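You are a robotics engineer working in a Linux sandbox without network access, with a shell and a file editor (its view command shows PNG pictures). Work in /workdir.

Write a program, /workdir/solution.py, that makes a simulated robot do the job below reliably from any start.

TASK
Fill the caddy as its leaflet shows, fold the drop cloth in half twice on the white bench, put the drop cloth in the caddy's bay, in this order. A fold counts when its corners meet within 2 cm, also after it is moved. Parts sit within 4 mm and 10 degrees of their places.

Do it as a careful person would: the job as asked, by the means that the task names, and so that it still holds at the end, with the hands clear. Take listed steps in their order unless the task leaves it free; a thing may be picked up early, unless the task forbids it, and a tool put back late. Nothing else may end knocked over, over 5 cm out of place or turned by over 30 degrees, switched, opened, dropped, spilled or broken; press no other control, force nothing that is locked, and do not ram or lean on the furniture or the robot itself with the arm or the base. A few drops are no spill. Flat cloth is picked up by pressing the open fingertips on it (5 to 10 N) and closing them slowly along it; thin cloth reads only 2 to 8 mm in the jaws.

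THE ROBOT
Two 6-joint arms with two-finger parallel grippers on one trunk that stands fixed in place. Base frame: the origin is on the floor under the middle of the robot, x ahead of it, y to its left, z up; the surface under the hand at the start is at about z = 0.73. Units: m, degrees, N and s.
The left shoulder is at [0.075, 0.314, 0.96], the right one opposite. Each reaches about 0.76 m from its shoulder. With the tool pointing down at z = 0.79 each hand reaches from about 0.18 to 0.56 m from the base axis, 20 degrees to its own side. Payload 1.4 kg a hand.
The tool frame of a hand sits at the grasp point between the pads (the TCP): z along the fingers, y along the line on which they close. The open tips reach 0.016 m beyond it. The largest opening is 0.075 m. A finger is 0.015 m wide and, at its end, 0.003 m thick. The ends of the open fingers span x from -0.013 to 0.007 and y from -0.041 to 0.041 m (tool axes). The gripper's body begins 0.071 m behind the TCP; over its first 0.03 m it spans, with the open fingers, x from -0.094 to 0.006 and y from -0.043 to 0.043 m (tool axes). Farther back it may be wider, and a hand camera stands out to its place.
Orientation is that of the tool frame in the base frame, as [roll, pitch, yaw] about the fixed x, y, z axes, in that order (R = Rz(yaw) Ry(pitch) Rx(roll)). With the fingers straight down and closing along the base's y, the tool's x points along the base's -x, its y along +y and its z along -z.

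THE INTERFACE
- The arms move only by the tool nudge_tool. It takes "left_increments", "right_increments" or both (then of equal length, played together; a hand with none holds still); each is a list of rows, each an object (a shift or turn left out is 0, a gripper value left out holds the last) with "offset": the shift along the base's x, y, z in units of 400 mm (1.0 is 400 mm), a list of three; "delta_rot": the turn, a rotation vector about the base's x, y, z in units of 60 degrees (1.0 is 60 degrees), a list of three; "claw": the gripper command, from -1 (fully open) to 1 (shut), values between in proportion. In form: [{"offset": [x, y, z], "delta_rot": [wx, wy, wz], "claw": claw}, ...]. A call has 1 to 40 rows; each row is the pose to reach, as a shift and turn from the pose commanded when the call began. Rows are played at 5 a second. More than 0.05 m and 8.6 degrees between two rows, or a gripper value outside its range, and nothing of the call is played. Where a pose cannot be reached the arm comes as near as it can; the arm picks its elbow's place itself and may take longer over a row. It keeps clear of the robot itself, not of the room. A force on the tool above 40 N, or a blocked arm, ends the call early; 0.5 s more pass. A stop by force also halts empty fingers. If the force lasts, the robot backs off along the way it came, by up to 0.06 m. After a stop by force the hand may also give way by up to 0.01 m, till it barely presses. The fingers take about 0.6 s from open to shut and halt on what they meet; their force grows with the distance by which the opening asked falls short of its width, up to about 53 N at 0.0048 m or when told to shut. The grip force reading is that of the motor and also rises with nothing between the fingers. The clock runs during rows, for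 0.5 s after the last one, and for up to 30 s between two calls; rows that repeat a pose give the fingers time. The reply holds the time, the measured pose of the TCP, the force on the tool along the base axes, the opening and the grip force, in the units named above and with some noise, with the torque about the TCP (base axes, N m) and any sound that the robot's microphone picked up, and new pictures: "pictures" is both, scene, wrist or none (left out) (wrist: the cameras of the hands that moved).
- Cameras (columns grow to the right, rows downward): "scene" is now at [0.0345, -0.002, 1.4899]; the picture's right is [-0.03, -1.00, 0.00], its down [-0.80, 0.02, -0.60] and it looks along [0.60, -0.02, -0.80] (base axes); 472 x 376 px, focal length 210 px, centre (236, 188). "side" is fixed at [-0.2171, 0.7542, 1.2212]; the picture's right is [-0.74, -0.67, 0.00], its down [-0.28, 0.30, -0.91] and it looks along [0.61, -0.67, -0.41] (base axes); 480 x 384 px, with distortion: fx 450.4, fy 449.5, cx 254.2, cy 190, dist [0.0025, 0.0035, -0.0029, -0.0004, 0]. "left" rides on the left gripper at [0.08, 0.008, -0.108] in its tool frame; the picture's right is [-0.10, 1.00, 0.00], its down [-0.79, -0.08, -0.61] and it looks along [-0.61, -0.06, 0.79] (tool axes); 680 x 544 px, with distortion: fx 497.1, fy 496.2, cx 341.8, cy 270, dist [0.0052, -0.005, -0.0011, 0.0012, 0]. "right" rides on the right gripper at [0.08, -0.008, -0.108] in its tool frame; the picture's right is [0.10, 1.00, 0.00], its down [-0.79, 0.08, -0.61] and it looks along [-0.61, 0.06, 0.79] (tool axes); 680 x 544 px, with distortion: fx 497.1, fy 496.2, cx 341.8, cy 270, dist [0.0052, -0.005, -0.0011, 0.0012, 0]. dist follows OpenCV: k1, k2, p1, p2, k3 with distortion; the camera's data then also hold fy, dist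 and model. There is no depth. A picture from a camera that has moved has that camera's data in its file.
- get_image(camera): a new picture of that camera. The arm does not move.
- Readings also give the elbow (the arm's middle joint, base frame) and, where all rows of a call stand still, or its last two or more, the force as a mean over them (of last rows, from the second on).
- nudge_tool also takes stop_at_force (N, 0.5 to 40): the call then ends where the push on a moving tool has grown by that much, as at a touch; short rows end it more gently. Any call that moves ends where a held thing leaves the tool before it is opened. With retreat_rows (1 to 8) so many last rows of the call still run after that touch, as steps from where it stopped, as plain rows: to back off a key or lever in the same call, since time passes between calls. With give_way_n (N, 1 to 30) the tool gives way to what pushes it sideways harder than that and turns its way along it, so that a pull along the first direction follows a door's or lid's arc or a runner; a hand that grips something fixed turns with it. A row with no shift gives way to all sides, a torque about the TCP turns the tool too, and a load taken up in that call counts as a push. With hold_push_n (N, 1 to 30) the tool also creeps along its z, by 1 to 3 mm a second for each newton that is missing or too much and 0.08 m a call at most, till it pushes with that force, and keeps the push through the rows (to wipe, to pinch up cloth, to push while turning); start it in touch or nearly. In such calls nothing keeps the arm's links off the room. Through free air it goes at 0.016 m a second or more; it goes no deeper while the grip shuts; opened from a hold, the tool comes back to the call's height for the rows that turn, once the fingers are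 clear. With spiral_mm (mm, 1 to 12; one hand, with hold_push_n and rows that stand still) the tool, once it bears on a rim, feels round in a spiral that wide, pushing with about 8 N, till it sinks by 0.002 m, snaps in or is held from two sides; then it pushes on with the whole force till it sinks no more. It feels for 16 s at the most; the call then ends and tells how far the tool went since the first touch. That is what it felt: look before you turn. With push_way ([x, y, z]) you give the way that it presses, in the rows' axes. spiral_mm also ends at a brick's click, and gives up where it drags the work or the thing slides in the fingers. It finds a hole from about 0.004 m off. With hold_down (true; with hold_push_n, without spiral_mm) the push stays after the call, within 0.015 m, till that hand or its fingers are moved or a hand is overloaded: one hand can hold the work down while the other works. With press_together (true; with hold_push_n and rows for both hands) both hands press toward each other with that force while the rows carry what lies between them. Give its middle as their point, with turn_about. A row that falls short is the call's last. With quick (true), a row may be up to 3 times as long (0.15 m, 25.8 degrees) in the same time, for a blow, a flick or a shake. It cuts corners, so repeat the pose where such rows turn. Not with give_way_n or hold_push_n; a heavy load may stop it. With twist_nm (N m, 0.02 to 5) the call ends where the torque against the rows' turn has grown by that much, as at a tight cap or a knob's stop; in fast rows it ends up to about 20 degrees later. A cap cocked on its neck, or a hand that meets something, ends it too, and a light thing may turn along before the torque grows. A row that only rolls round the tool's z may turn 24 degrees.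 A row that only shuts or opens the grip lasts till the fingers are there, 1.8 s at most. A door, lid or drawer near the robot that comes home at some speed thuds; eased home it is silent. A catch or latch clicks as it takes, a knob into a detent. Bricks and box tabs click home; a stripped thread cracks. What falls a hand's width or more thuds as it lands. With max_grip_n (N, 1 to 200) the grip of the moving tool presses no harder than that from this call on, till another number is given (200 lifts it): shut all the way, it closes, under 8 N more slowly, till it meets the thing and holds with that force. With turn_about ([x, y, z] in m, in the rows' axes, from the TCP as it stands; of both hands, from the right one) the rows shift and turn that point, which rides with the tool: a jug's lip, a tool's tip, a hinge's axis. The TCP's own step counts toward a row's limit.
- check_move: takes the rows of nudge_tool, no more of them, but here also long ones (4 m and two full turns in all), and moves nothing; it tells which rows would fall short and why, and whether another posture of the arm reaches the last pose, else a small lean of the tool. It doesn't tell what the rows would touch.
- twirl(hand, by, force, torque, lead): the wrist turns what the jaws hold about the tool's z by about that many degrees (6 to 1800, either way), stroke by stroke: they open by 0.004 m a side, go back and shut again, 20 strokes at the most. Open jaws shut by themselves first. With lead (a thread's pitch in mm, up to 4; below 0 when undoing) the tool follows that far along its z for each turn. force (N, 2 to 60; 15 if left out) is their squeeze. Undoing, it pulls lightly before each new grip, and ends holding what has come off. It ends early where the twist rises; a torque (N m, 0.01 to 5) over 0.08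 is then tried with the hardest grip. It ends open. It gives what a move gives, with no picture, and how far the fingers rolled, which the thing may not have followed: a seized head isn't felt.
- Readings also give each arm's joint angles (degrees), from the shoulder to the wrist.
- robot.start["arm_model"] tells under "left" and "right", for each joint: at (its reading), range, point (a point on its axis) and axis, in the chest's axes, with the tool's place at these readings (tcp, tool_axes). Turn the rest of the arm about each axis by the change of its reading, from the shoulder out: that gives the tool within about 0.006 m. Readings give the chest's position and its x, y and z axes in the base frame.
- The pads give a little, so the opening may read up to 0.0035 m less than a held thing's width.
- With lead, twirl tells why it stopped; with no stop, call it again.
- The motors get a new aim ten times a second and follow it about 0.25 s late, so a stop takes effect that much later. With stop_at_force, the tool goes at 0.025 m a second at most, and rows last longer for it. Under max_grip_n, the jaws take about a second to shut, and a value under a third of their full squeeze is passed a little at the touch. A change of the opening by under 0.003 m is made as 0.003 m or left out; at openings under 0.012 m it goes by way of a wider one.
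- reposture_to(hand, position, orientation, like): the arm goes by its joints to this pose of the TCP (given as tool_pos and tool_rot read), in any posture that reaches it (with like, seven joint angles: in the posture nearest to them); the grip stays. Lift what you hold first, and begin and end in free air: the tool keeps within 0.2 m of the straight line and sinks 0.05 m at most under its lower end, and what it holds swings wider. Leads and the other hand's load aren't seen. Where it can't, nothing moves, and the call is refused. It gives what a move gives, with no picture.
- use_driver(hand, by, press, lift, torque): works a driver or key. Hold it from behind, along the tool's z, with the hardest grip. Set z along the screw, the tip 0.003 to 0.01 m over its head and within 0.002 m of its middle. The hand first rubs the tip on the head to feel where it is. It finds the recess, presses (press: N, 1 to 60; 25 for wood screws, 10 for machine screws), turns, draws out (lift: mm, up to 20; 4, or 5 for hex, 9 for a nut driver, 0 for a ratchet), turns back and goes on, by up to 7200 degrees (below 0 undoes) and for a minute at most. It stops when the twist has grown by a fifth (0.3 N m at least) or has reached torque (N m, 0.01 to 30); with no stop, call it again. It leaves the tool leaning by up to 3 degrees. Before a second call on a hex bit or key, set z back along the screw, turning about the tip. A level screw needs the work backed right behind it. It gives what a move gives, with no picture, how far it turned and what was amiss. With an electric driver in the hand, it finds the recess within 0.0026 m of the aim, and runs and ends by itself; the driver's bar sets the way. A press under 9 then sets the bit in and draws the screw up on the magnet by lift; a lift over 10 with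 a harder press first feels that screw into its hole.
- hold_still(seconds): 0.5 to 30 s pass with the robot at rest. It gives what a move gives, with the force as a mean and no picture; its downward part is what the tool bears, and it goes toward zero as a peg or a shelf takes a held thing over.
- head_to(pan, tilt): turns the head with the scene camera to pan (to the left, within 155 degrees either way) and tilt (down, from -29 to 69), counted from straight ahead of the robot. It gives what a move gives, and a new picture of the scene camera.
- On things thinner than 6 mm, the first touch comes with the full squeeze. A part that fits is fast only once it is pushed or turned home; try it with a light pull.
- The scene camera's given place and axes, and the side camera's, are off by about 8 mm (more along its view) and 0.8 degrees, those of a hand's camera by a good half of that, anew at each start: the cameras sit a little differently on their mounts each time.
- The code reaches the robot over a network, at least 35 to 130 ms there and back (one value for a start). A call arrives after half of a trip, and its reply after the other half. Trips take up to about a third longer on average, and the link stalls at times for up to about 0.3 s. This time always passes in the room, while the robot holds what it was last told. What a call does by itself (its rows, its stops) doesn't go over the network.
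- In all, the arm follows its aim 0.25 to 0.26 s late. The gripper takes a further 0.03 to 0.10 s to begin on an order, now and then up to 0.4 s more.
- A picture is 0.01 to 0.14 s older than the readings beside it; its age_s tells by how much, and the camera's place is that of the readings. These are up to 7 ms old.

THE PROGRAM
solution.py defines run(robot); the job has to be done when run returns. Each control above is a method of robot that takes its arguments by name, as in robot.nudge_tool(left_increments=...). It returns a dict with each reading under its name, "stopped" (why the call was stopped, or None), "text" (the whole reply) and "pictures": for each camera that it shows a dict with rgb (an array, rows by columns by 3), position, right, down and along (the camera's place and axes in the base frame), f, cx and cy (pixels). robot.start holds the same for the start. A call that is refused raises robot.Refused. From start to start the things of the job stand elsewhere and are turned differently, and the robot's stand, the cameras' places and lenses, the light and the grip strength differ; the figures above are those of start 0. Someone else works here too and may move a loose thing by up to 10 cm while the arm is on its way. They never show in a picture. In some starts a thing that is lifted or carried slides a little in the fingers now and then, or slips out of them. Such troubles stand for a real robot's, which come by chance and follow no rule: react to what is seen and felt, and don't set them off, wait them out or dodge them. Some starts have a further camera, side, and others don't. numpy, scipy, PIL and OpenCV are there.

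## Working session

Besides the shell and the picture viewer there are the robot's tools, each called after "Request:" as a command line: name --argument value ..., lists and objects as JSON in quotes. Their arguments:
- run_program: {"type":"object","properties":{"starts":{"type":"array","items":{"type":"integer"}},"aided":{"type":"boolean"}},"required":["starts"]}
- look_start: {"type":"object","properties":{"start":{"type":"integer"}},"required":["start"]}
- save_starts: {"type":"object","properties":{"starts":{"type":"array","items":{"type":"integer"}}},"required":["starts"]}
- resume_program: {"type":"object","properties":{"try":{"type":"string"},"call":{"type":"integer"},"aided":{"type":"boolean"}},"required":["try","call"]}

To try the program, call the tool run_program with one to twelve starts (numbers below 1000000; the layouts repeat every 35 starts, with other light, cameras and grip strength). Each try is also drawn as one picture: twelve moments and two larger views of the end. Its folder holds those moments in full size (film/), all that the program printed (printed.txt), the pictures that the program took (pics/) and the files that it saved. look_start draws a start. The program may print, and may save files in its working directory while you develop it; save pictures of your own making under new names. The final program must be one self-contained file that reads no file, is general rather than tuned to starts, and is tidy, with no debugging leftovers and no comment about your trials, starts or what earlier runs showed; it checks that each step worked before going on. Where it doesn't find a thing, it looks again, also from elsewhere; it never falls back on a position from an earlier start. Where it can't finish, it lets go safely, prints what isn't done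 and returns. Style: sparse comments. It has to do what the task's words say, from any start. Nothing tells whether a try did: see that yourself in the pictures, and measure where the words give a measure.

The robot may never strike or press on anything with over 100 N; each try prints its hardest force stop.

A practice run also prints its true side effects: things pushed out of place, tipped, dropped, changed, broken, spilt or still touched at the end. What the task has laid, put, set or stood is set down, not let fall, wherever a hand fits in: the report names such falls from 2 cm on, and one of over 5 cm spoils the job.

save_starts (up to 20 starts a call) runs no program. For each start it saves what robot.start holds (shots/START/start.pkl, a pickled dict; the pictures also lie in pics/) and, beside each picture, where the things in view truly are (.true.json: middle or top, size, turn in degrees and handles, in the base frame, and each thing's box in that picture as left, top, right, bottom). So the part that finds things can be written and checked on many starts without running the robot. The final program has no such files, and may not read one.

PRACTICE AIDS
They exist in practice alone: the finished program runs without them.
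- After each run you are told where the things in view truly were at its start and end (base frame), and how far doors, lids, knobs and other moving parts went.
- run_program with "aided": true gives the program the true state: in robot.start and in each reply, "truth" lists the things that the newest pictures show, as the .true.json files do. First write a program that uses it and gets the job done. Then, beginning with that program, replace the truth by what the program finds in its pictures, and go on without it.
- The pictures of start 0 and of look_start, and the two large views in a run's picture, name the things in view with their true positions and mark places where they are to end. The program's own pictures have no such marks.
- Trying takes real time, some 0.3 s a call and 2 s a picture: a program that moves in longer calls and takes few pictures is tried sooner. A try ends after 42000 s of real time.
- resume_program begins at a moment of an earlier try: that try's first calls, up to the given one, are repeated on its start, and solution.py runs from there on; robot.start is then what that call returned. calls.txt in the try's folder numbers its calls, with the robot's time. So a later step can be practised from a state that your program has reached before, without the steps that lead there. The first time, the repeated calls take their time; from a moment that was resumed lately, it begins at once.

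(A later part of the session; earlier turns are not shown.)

View /tmp/s.png

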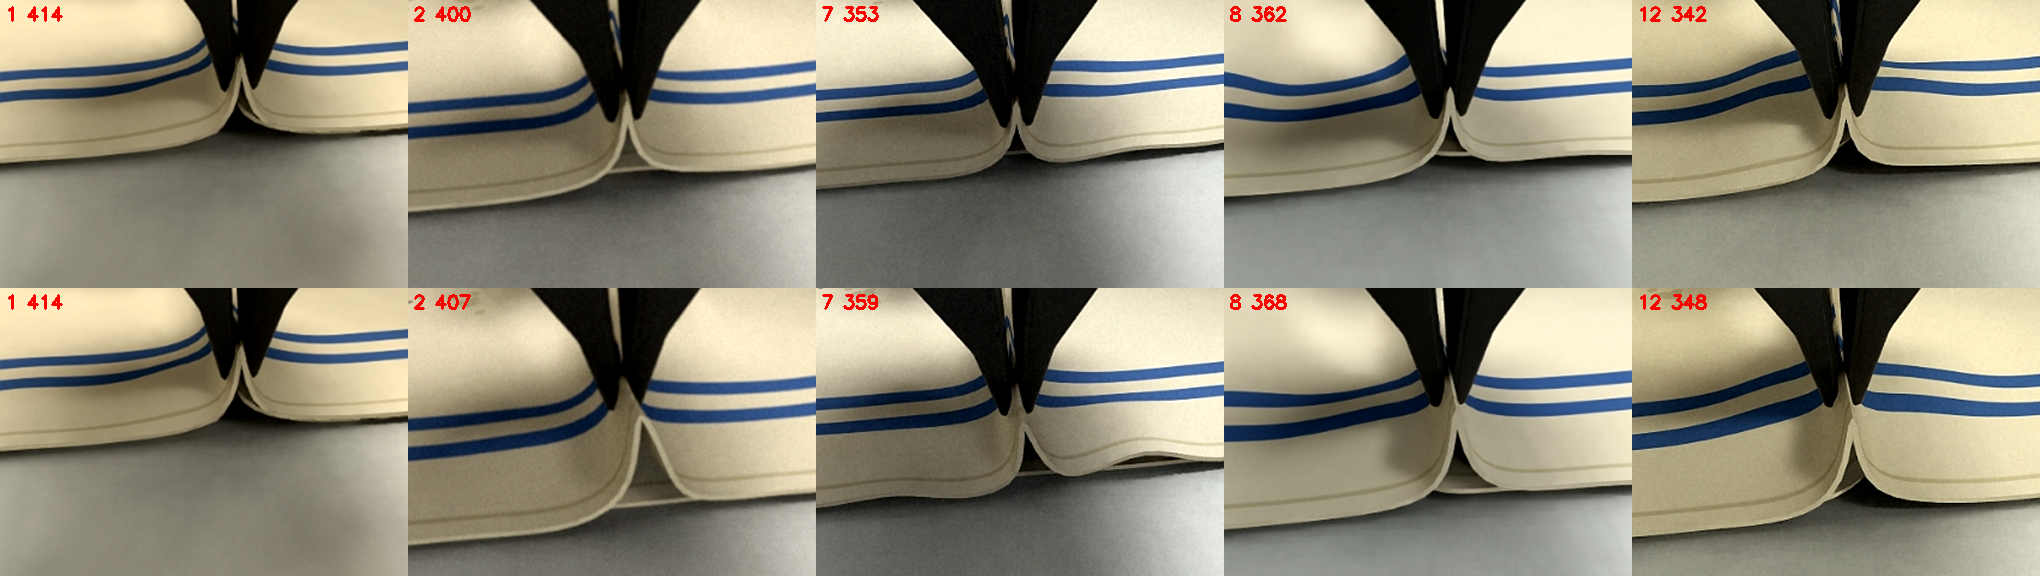

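```bash
cd /workdir; ls; cat src/q_fold.py
```

```text
__pycache__
calls.pkl
dev
exp
log.txt
mk.sh
pics
runs
shots
solution.py
src
src_ctx19
src_ctx21
src_ctx22
src_ctx23
src_ctx24
src_ctx26
start0
states
tile.py
v


# -------------------------------------------------------- folding the cloth

EMPTY, TWO_LAYERS, FOUR_LAYERS = 0.0008, 0.0025, 0.0038


class Folder(Filler):
    """Folds the cloth by lifting its middle and draping it, and carries it by its corners."""

    def plan(self, *wanted, **options):
        poses, lack = fit_attitudes(self.world, *wanted, **options)
        if lack > 0.016:
            raise Trouble('the hands have no room at the cloth')
        return poses

    def stance(self, wishes, firmness, width, pressing=False):
        """A pose for each hand's wish of fingertips and attitude."""
        tips = {arm: [tip + 0.03 * UP * pressing, tip] for arm, (tip, _) in wishes.items()}
        poses = self.plan(tips, {arm: [wish] * 2 for arm, (_, wish) in wishes.items()}, np.array(firmness), width, pressing)
        return {arm: (p[1], R[1]) for arm, (p, R) in poses.items()}

    def locate(self, guess, reach, spots, height, lean=0.0):
        """The cloth near where it is expected. Each hand looks from over its spot along its heading, if need be from elsewhere."""
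        for higher, swing in ((0, 0), (0.05, 0.4), (0.05, -0.4)):
            wishes = {arm: (spot + (height + higher) * UP, attitude(heading + swing, lean)) for arm, (spot, heading) in spots.items()}
            with suppress(Trouble):
                goals = self.stance(wishes, 1, OPEN)
                self.travel(goals, openings=dict.fromkeys(goals, OPEN), rest=2, pictures='wrist')
                found, share = fit_landmark(guess, [self.picture(arm) for arm in goals], reach)
                report(self, 'located', found, share)  #D
                if share > 0.4:
                    return found
        raise Trouble('the cloth does not lie as it should')

    def bear_down(self, arms, force, **options):
        return self.send({arm: list(np.linspace(arm.aim, arm.pushing(-force * UP), 4)[1:]) for arm in arms}, max_grip_n=200, **options)

    def lift_fingers(self, poses):
        self.send({arm: list(np.linspace(arm.aim, arm.q + arm.lag[:, 0], 3)) for arm in poses})
        self.move({arm: arm.line([arm.raised(p, R, p[2] + 0.008)]) for arm, (p, R) in poses.items()}, 0.25, rest=1)

    def press_on(self, arm, pose, cloth, spot, force):
        """Press the open fingertips on the cloth, again and again till the picture shows them on the spot."""
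        p, R = pose
        for attempt in range(7):
            self.reach({arm: arm.raised(p, R, p[2] + 0.007)}, 0.001, speed=0.25)
            self.move({arm: arm.line([(p - 0.004 * UP, R)])}, 0.15, free=False)
            self.bear_down([arm], force, pictures='wrist')
            seen = fingertips_on(cloth, self.picture(arm), spot[2])
            report(self, 'set', arm, cloth, seen, spot)  #D
            error = at_height(cloth.world(seen) - cloth.world(spot), 0) if seen is not None else 0 * UP
            if attempt == 6 or abs(error @ R[:, 1]) < 0.001 + 0.0002 * attempt and norm(error) < 0.0028 + 0.0003 * attempt:
                return p, R
            self.lift_fingers({arm: (p, R)})
            p = p - (0.8 if attempt < 1 else 0.5) * error

    def set_fingers(self, cloth, pinches, force):
        """Each hand in turn comes to press where its pinch is to be."""
        poses = self.stance({arm: (cloth.world(spot), attitude(cloth.place[2] + heading, radians(lean)))
                             for arm, (spot, heading, lean, _) in pinches.items()}, [3, 1, 1], 0.04, pressing=True)
        for arm, (p, R) in poses.items():
            self.travel({arm: arm.raised(p, R, p[2] + 0.04)}, stay=True, openings={arm: pinches[arm][-1]})
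        self.reach({arm: arm.raised(p, R, p[2] + 0.016) for arm, (p, R) in poses.items()}, tries=1)
        return {arm: self.press_on(arm, pose, cloth, pinches[arm][0], force) for arm, pose in poses.items()}

    def pinch(self, poses, force):
        """Close the pressing fingertips along the cloth and lift it a little; a hand that stays empty presses harder."""
        openings = {arm: arm.opening for arm in poses}
        for _ in range(3):
            for _ in range(3):
                widest = max(arm.width for arm in poses)
                if self.grip(dict.fromkeys(poses, 0), max(2, round(widest / 0.007))) or max(arm.width for arm in poses) < 0.004:
                    break
                self.bear_down(poses, force, openings={arm: arm.width for arm in poses})
            note(self, 'closed', *poses)  #D
            self.lift_fingers(poses)
            report(self, 'pinched')  #D
            poses, force = {arm: pose for arm, pose in poses.items() if arm.width < EMPTY}, force + 2
            if not poses:
                return
            self.grip({arm: openings[arm] + 0.003 for arm in poses}, 4)
            self.move({arm: arm.line([(p - 0.004 * UP, R)]) for arm, (p, R) in poses.items()}, 0.15, free=False)
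            self.bear_down(poses, force)
        raise Trouble('the fingers get no hold of the cloth')

    def shift_grip(self, arm, shift):
        """Take the ridge that a pinch has raised a little farther on."""
        p, R = arm.pose()
        self.grip({arm: 0.022}, 3)
        self.reach({arm: (p + shift, R)}, speed=0.2)
        self.grip({arm: 0}, 4)
        self.move({arm: arm.line([(p + at_height(shift, 0.002), R)])}, 0.2, rest=1)
        report(self, 'pinched')  #D

    def carry(self, poses, stages):
        """Lead the hands through the poses, in stages that each end at a pose and have a speed."""
        first = 1
        for last, speed in stages:
            for _ in range(3):
                arrived = self.move({arm: arm.line(list(zip(p, R))[first:last + 1]) for arm, (p, R) in poses.items()}, speed, rest=2)
                if min(arm.width for arm in poses) < EMPTY:
                    raise Trouble('the cloth has slipped from the fingers')
                if arrived:
                    break
                first += min(last - first, 1 + sum(norm(p[first:last + 1] - arm.pose()[0], axis=1) for arm, (p, _) in poses.items()).argmin())
            report(self, 'carried', last, poses)  #D
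            if max(norm(arm.pose()[0] - p[last]) for arm, (p, _) in poses.items()) > 0.03:
                raise Blocked('the hands were stopped with the cloth')
            first = last + 1

    def drape(self, hang, goal, way, spin, drag, twist=0.0):
        """Lift the cloth till it hangs, turn it, and lay it down along way so that the hands end at goal.

        Letting the right hand trail by twist as the cloth touches down shifts its layers sideways.
        """
        starts = {arm: present(arm) for arm in self.arms}
        middle = np.mean([tip for tip, _ in starts.values()], 0)
        begin, top = goal - (hang + drag + 0.02) * way, BENCH + hang + 0.024
        bent, end = at_height(begin + 0.04 * way, top - 0.042), at_height(goal, BENCH + 0.009)
        centres = [at_height(middle, z) for z in (middle[2], BENCH + 0.25 * hang, BENCH + 0.65 * hang)]
        centres += [*np.linspace(at_height(middle, top), at_height(begin, top), 4), at_height(begin, top - 0.012), *np.linspace(bent, end, 5)]
        turns = spin * np.clip((np.arange(13) - 3) / 3, 0, 1)
        trailing, twists = np.interp(range(13), (8, 12), (0, radians(35))), np.interp(range(13), (2, 6, 8, 12), (0, twist, twist, 0))
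        tips, wishes = {}, {}
        for arm, (tip, (heading, *lean)) in starts.items():
            tips[arm] = centres + about(UP, turns) @ at_height(tip - middle, 0) + np.outer(twists, 0.008 * arm.side * UP)
            leans = about(UP, turns) @ [*lean, 0] - np.outer(trailing + twists * (arm is self.right), way)
            wishes[arm] = np.c_[heading + turns, leans[:, :2]]
        weights = np.array([(10, 10, 10)] + [(0.8, 0.4, 0.4)] * 5 + [(1.2, 2.5, 0.6)] * 3 + [(0.8, 0.4, 0.4)] * 4)
        self.carry(self.plan(tips, wishes, weights, 0, yaw=bearing(way)), ((3, 0.5), (6, 0.5), (8, 0.25), (12, 0.4)))

    def release(self, arms, aside, opening=0.024):
        """Open the fingers and draw them out of the cloth."""
        self.grip(dict.fromkeys(arms, opening), 2)
        paths = {}
        for arm in arms:
            p, R = arm.pose()
            out = p - 0.025 * R[:, 2] + 0.012 * aside
            paths[arm] = arm.line([arm.raised(out, R, out[2] + height) for height in (0.001, 0.05)])
        self.move(paths, 0.4)

    def find_sheet(self):
        self.park(*self.arms)
        sheet = follow_landmark(self.world.sheet, self.look_round(0, 56), radians(np.arange(-24, 25, 4)))
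        spots = {arm: (sheet.world([0, 0.135 * arm.side, 0]), sheet.place[2] - arm.side * pi / 2) for arm in self.arms}
        return self.locate(sheet, 0.05, spots, 0.2)

    def fold_once(self, sheet):
        """Gives the folded cloth as it lies."""
        site = first_site(self.world, *self.arms)
        yaw, way = site.place[2], level(site.place[2])
        pinches = {arm: ((0, (Sheet.HALF[1] - 0.018) * arm.side, 0.001), -arm.side * pi / 2, 15, 0.042) for arm in self.arms}
        self.pinch(self.set_fingers(sheet, pinches, 6), 6)
        self.drape(0.1855, site.world([0.185, 0, 0]), way, yaw - sheet.place[2], 0.03, radians(12))
        self.release(self.arms, way)
        self.park(self.right)
        return self.locate(site, 0.06, {self.left: (site.world([-0.02, 0, 0]), yaw)}, 0.17)

    def fold_again(self, half):
        """The left hand keeps hold of the new crease. Gives the folded cloth as it lies."""
        site = second_site(self.world, self.right)
        yaw, way = site.place[2], level(site.place[2] + pi / 2)
        left, right = self.arms
        pinches = {right: ((0.178, -0.0005, 0.003), pi, 26, 0.043), left: ((0.019, -0.0003, 0.002), 0, 27, 0.0405)}
        self.pinch(self.set_fingers(half, pinches, 9), 9)
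        if left.width < TWO_LAYERS:
            self.shift_grip(left, 0.012 * level(half.place[2]) - 0.003 * UP)
        if left.width < TWO_LAYERS:
            raise Trouble('the fingers hold only the upper layer of the cloth')
        self.drape(0.128, site.world([0.0915, 0.135, 0]), way, yaw - half.place[2], 0.025)
        self.release([right], way)
        self.rest_crease(way)
        return self.locate(site, 0.025, {self.right: (site.world([-0.025, -0.035, 0]), yaw + 0.7)}, 0.1, 0.3)

    def rest_crease(self, way):
        """Let the folded cloth lie by itself for a moment, and take the loop of its crease again."""
        left, (p, R) = self.left, self.left.pose()
        astride = p + 0.003 * way + (0.018 * abs(R[2, 1]) - 0.004) * UP, R
        self.grip({left: 0.014}, 2)
        self.move({left: left.line([astride])}, 0.15, {left: 0.036}, free=False)
        self.move({left: left.line([(astride[0] - 0.02 * R[:, 2], R)])}, 0.25, rest=6)
        report(self, 'bench')  #D
        self.reach({left: astride}, tries=1, speed=0.2, rest=1)
        self.grip({left: 0.018}, 3)
        self.reach({left: (p, R)}, tries=1, speed=0.15)
        self.grip({left: 0}, 4)
        report(self, 'again')  #D

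    def take_corners(self, quarter):
        """The left hand raises the crease till the corners stand up as a flap, and the right takes them by their faces."""
        left, right = self.arms
        corner, (crease, held) = quarter.world([0.004, 0.008, 0]), present(left)
        edge = unit(at_height(crease - 0.012 * level(quarter.place[2]) - corner, 0))
        slant = radians(50)
        heading = bearing(edge) - slant
        base = level(heading)
        length, inset = (crease - corner) @ edge + 0.003, (crease - corner) @ np.cross(edge, UP)
        top = corner + (length * cos(slant) + inset * sin(slant)) * base + (length * sin(slant) - inset * cos(slant) + 0.008) * UP
        spot = corner + 0.034 * base + 0.017 * UP
        poses = self.stance({right: (spot, attitude(heading, radians(45))), left: (top, attitude(heading - 0.3, radians(25), heading + pi))},
                            [[[2]], [[0.6]]], 0.07)
        p, R = poses[right]
        self.travel({right: tip_pose(spot - 0.05 * base + 0.06 * UP, attitude_of(R) - np.r_[0, 0.25 * base[:2]])})
        rising = [tip_pose(crease + t * (top - crease), held + t * wrap(attitude_of(poses[left][1]) - held)) for t in (0.25, 0.5, 0.75, 1)]
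        self.move({left: left.line(rising)}, 0.4)
        self.reach({left: rising[-1]}, tries=1)
        self.reach({right: (p - 0.032 * base + 0.02 * UP, R)}, tries=1)
        for deeper in (0, 0.008, 0.016):
            self.reach({right: (p + deeper * base, R)}, tries=2, speed=0.3, openings={right: OPEN})
            self.grip({right: 0}, 6)
            self.send({right: [right.aim] * 2}, {right: 0})
            report(self, 'corners', deeper)  #D
            if right.width > FOUR_LAYERS:
                break
            self.grip({right: OPEN}, 4)
        else:
            raise Trouble('the fingers do not get all corners of the cloth')
        self.move({left: left.line(rising[-2::-1])}, 0.5)
        self.release([left], edge)
        self.park(left)

    def laying(self, goal):
        """The way on which the right hand hangs the cloth and lays it down at goal, and how awkward that is."""
        tip, (heading, *lean) = present(self.right)
        inward = goal.frame[1] @ unit(np.array([0.18, 0.115, 0]))
        end = goal.world([0.02, 0.033, goal.floor + 0.011])
        begin, hanging = end + 0.182 * inward, BENCH + goal.floor + 0.207
        top = hanging + (0.09 if goal.floor else 0.035)
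        over = at_height(tip + 0.07 * unit(np.r_[lean, 0]), top)
        tips = [*np.linspace(tip, over, 4), *np.linspace(over, at_height(begin, top), 4)[1:]]
        tips += [at_height(begin + t * (end - begin), hanging + drop * (end[2] - hanging))
                 for t, drop in ((0, 0), (0.2, 0.15), (0.5, 0.45), (0.8, 0.78), (1, 1))]
        last = unwound(self.right, end, bearing(inward) + pi / 2)
        keys = [np.r_[heading, lean], np.r_[heading, np.multiply(lean, 0.3)], attitude(last, 0.4, bearing(inward)), attitude(last, 0.8, bearing(inward))]
        wishes = np.stack([np.interp(range(12), (0, 3, 6, 8, 11), np.repeat(column, (1, 1, 2, 1))) for column in np.transpose(keys)], 1)
        weights = np.array([(10, 10, 10)] + [(1, 0.4, 0.4)] * 10 + [(1.5, 1, 1)])
        poses, lack = fit_attitudes(self.world, {self.right: tips}, {self.right: wishes}, weights, 0.01)
        change = wrap(attitude_of(poses[self.right][1][-1]) - wishes[-1])
        return 100 * lack + abs(change[0]) + norm(change[1:]), poses, goal

    def lay(self, *goals):
        """Lay the cloth down at the handiest of the goals, and give that."""
        cost, poses, goal = min((self.laying(goal) for goal in goals), key=lambda option: option[0])
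        log('   GAPS cost %.2f' % cost)  #D
        if cost > 3.5:
            raise Trouble('the hand has no room to lay the cloth down')
        self.carry(poses, ((3, 0.5), (7, 0.5), (11, 0.35)))
        return goal

    def stow(self):
        self.refind_caddy()
        caddy = self.world.caddy
        goal = self.lay(*(Quarter([*caddy.world([0.065 * side, 0.055 - 0.09 * side, 0])[:2], caddy.place[2] + side * pi / 2], Caddy.FLOOR)
                          for side in (1, -1)))
        self.release([self.right], 0 * UP, 0.016)
        report(self, 'bay')  #D
        middle = goal.world([0.09, 0.065, 0])
        heading = bearing(middle - self.right.base)
        return self.locate(goal, 0.04, {self.right: (middle - 0.08 * level(heading), heading)}, 0.2)
```

```bash
cd /workdir; cat src/p_cloth.py; cat src/r_job.py; cat mk.sh; ls dev; cat dev/x21.py
```

```text
# ------------------------------------------------------ hands for the cloth

TIP = np.array([0.001, 0, 0.0145])


def attitude(heading, lean, towards=None):
    """A hand's heading, and the level vector by which its fingers lean."""
    heading = np.asarray(heading)
    return np.concatenate([heading[..., None], lean * level(heading if towards is None else towards)[..., :2]], -1)


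def attitude_of(R):
    lean = np.arccos(-R[2, 2]) * unit(R[:2, 2])
    return np.r_[bearing(-turn([-lean[1], lean[0], 0]) @ R[:, 0]), lean]


def tip_pose(tips, attitudes):
    """Tool poses whose fingertips rest on these points."""
    heading, x, y = np.moveaxis(attitudes, -1, 0)
    R = turn(np.stack([y, -x, 0 * x], -1)) @ hand_frame(heading, 0)
    return tips - R @ TIP + UP * 0.0055 * np.abs(R[..., 2, :1]), R


def unwound(arm, point, heading):
    """The heading, within half a turn of the arm's direction to the point."""
    outward = bearing(point - arm.base)
    return outward + wrap(heading - outward)


def present(arm):
    """Where the fingertips are, and the hand's attitude."""
    p, R = arm.pose()
    heading, *lean = attitude_of(R)
    return p + R @ TIP, np.r_[unwound(arm, p, heading), lean]


def shortfalls(world, arm, pose, width, pressing=False):
    """By how much the joints' play and the room round hand and wrist fall short of what is wanted, in metres."""
    q, spheres = arm.joints(*pose), hand_spheres(width)
    spheres = spheres[spheres[:, 2] < -0.01]
    centres, radii = arm_spheres(arm.chain(q), width)
    return [*(0.1 * (0.16 - margins(q))).T, pressing * 0.05 * (-0.85 - q[:, 2]),
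            0.016 - trunk_clearance(arm, spheres, *pose), 0.018 - world.clearance(spheres, *pose),
            0.012 - (world.distance(centres[:, WRIST_SPHERES]) - radii[WRIST_SPHERES]).min(-1)]


def fit_attitudes(world, tips, wishes, weights, width, pressing=False, yaw=0.0):
    """Hand poses along the ways of the fingertips, with attitudes as near to the wishes as reach and room allow.

    The weights are for heading, lean along yaw and lean across it. Also gives the worst shortfall.
    """
    arms, wish = list(tips), np.array(list(wishes.values()))

    def judge(x):
        changes = (x - 10).reshape(wish.shape)
        poses = {arm: tip_pose(np.array(tips[arm]), attitudes) for arm, attitudes in zip(arms, wish + changes)}
        lacks = [lack for arm in arms for lack in shortfalls(world, arm, poses[arm], width, pressing)]
        postures = {arm: arm.q for arm in world.arms if arm.opening == 0} | {arm: arm.joints(*poses[arm]) for arm in arms}
        if len(postures) > 1:
            lacks.append(0.025 - arms_gap(postures, width))
        return changes, poses, np.maximum(lacks, 0)

    def residuals(x):
        changes, poses, lacks = judge(x)
        slopes = [30 * pressing * R[:, 2, 1] for _, R in poses.values()]
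        bends = 2 * np.diff(changes, axis=1, prepend=changes[:, :1])
        return np.vstack([150 * lacks, *slopes, *(changes @ about(EAST, yaw) * weights).mT, *bends.mT]).T.ravel()

    # The unknowns are kept away from zero because the solver's steps are relative.
    x, count = np.full(wish.size, 10.0), wish.shape[1]
    near = np.eye(count) + np.eye(count, k=-1)
    pattern = np.tile(np.kron(near, np.ones((len(residuals(x)) // count, 3))), len(arms))
    fits = []
    for nudges in np.random.default_rng(0).uniform(-0.1, 0.1, (5, len(arms), 1, 3)) * np.arange(5)[:, None, None, None]:
        fits.append(least_squares(residuals, x + np.repeat(nudges, count, 1).ravel(), jac_sparsity=pattern,
                                  bounds=(8.9, 11.1), diff_step=1e-3, max_nfev=40, ftol=1e-3))
        changes, poses, lacks = judge(min(fits, key=lambda fit: fit.cost).x)
        if lacks.max() < 0.004:
            break
    log('   GAPS %.3f' % lacks.max(), np.unravel_index(lacks.argmax(), lacks.shape) if lacks.max() > .004 else '', ' | '.join(' '.join('%d/%d' % (np.degrees(d[0]), np.degrees(norm(d[1:]))) for d in (c[-1:] if count < 5 else c[[3, 6, 9, -1]])) for c in changes))  #D
    return poses, lacks.max()


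class Sites:
    """Many places on the bench, to be rated as places for the cloth."""

    def __init__(self, world, xs, ys, yaws):
        self.world = world
        self.x, self.y, self.yaw = (a.ravel() for a in np.meshgrid(xs, ys, radians(yaws)))

    def at(self, along, across, height=0):
        return np.c_[self.x, self.y, 0 * self.x + BENCH + height] + along * level(self.yaw) + across * level(self.yaw + pi / 2)

    def clutter(self, along, across, front=0.225):
        """How much there is in the way of cloth that lies between these bounds."""
        ground = np.array([self.at(x, y) for x in np.linspace(*along, 9) for y in np.linspace(*across, 9)])
        _, _, board, caddy = self.world.regions(ground)
        return (6 * board.mean(0) + 20 * caddy.mean(0) + 150 * np.maximum(0, 0.012 - self.world.distance(ground + 0.03 * UP).min(0))
                + 100 * np.maximum(0, self.world.sheet.place[0] - front - ground[..., 0].min(0)))

    def strain(self, arm, spot, heading, lean, towards, width, twists=(0,), leans=(0,)):
        """How much a hand lacks of reach and room; at a price it may twist, and lean outwards. Angles in degrees."""
        tips, costs = self.at(*spot), []
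        wish = attitude(self.yaw + radians(heading), radians(lean), self.yaw + radians(towards))
        for twist, more in product(twists, leans):
            pose = tip_pose(tips, wish + attitude(0 * self.yaw + radians(twist), radians(more), bearing(tips - arm.base)))
            costs.append(100 * np.maximum(np.max(shortfalls(self.world, arm, pose, width, spot[2] < 0.005), 0), 0) + (abs(twist) + more) / 30)
        return np.min(costs, 0)

    def off_board(self, along, across):
        """By how much a rectangle's sides come too near to the board."""
        sides = self.world.board.local(np.array([self.at(x, y) for x in np.linspace(*along, 9) for y in across]))
        return np.maximum(0, 0.01 - box_distance(sides, (-0.075, -0.145, -1), (0.075, 0.145, 1)).min(0))

    def best(self, cost):
        i = cost.argmin()
        log('   GAPS SITE %.3f %.3f %.0f cost %.2f' % (self.x[i], self.y[i], np.degrees(self.yaw[i]), cost[i]))  #D
        return self.x[i], self.y[i], self.yaw[i]


def first_site(world, left, right):
    """Where the cloth is to lie after the first fold: aslant between caddy and board, handy for both arms."""
    sites = Sites(world, np.arange(0.3, 0.43, 0.015), np.arange(0, 0.2, 0.01), np.arange(-75, -44, 5))
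    sides, give = (-0.15, 0.15), ((0, 15, 30), (0, 15, 30, 45))
    cost = 2 * sites.clutter((-0.03, 0.2), sides, 0.265) + 200 * sites.off_board((0, 0.2), sides) + 60 * sites.off_board((-0.04, 0), sides)
    cost += sites.strain(left, (-0.035, 0.129, 0.18), -90, 20, -40, 0, *give) + sites.strain(left, (0.185, 0.129, 0.009), -90, 10, -90, 0, *give)
    cost += sites.strain(right, (-0.035, -0.129, 0.18), 90, 23, 140, 0) + sites.strain(right, (0.185, -0.129, 0.009), 90, 20, 120, 0)
    cost += sites.strain(left, (0.017, 0, 0.002), 0, 27, 0, 0.04) + sites.strain(right, (0.178, 0, 0.003), 180, 20, 180, 0.04, (0, -15))
    return Half(sites.best(cost + np.abs(sites.yaw - radians(-50)) + 5 * np.abs(sites.x - 0.345)))


def second_site(world, right):
    """Where the cloth is to lie after the second fold, so that the right hand gets at its crease and its corners."""
    sites = Sites(world, np.arange(0.31, 0.38, 0.015), np.arange(-0.105, 0.12, 0.015), np.arange(-45, 1, 7.5))
    cost = sites.clutter((-0.01, 0.21), (-0.05, 0.155))
    cost += np.min([sites.strain(right, (0.168, 0.128, 0.009), heading, lean, 60, 0) + lean / 40 + (180 - heading) / 60
                    for heading in (165, 145, 125) for lean in (0, 15, 30, 40)], 0)
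    cost += np.maximum(sites.strain(right, (0.03, 0.02, 0.016), 35, 42, 35, 0.07), sites.strain(right, (0, 0, 0.04), 35, 42, 35, 0.07))
    return Quarter(sites.best(cost + 2 * np.abs(sites.yaw - radians(-10)) + 10 * np.abs(sites.x - 0.34) + 10 * np.maximum(0, -0.05 - sites.y)))


# ------------------------------------------------------------------ the job

class Helper(Folder):
    def get_bearings(self):
        for last in (False, False, True):
            try:
                self.world = self.overview()
                return self.find_pots(self.survey())
            except Trouble:
                if last:
                    raise

    def work(self, todo):
        """Do the job, striking each step off the list once it is seen to be done."""
        self.get_bearings()
        self.fill()
        todo.pop(0)
        half = self.fold_once(self.find_sheet())
        todo.pop(0)
        quarter = self.fold_again(half)
        todo.pop(0)
        self.take_corners(quarter)
        self.stow()
        todo.pop(0)

    def retire(self):
        """Lower whatever the hands still hold till it rests, let go, and take the hands away."""
        sinking = holding = [arm for arm in self.arms if arm.opening == 0]
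        while sinking := {arm: arm.pose() for arm in sinking if present(arm)[0][2] > BENCH + 0.025}:
            with suppress(Trouble):
                self.move({arm: arm.line([(p - 0.018 * UP, R)]) for arm, (p, R) in sinking.items()}, 0.25, free=False)
            sinking = [arm for arm, (p, _) in sinking.items() if p[2] - arm.pose()[0][2] > 0.005]
        for arm in holding:
            with suppress(Trouble):
                self.release([arm], 0 * UP, arm.width + 0.016)
        for arm in self.arms if self.world else ():
            with suppress(Trouble):
                self.park(arm)


def run(robot):
    helper = Helper(robot)
    todo = ['filling the caddy', 'the first fold', 'the second fold', "laying the cloth in the caddy's bay"]
    try:
        helper.work(todo)
    except (Trouble, robot.Refused) as trouble:
        print(f'Not done: {", ".join(todo)}; {trouble}.')
    with suppress(robot.Refused):
        helper.retire()
#!/bin/bash
# mk.sh driver... : src + dev harness + experiment driver(s) -> solution.py ;  mk.sh final : the tidy program
cd /workdir
if [ "$1" = final ]; then cat src/*.py | grep -v '#D$' > solution.py
else cat src/*.py dev/rec.py $(for d in "$@"; do echo dev/$d.py; done) > solution.py; fi
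python -m py_compile solution.py && python dev/names.py
an.py
bh.py
bpics.py
btable.py
cal0.pkl
cal1.pkl
cal7.pkl
collect.py
dc.sh
dry.py
dry2.py
dry3.py
dry_fill.py
dryc.py
ends.py
fake.py
grid.py
hang.py
lagdata.py
lib.py
mkstates.py
names.py
plan_view.py
rec.py
replay21.py
report.py
res.sh
sheet.py
show_sv.py
t_cal.py
t_find.py
t_held.py
t_kin.py
t_kin2.py
t_plan.py
t_room.py
t_site.py
t_sites.py
t_sv.py
tpics.py
x1.py
x10.py
x11.py
x12.py
x13.py
x14.py
x15.py
x16.py
x17.py
x18.py
x19.py
x2.py
x20.py
x21.py
x22.py
x3.py
x4.py
x5.py
x6.py
x7.py
x8.py
x9.py
xb.py
xd.py
xq.py
xs.py
xt.py
y1.py
y2.py
y3.py
y4.py
y9.py
z1.py
exec(open('/workdir/dev/report.py').read())
STARTS = [1, 2, 3, 5, 7, 8, 10, 12, 13, 15, 16, 19]
def run(robot):
    w = fresh_state(Folder, Recorder(robot)); w.first_truth = dict(w.robot.truth); gauge_on(w); t0 = time.time()
    w.world.parts = {('seat', name): w.world.seat(name) for name in Caddy.HOLES} | {i: w.world.brush_at_home(i) for i in range(3)}
    for c in PAINTS:
        t = w.robot.truth.get(c + ' paint pot')
        if t and not isinstance(robot, Fake): w.world.parts[c] = Part(c, w.mine(t['centre']) - [0, 0, .022])
    if isinstance(robot, Fake): w.world.parts = {name: w.world.seat(name) for name in Caddy.HOLES}
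    try:
        quarter = w.fold_again(w.fold_once(w.find_sheet()))
        w.take_corners(quarter); w.stow(); w.park(*w.arms)
    except Exception: log(traceback.format_exc()); print('ERR')
    finally: log('real %.0f sim %.0f' % (time.time() - t0, w.reply['time']))
```

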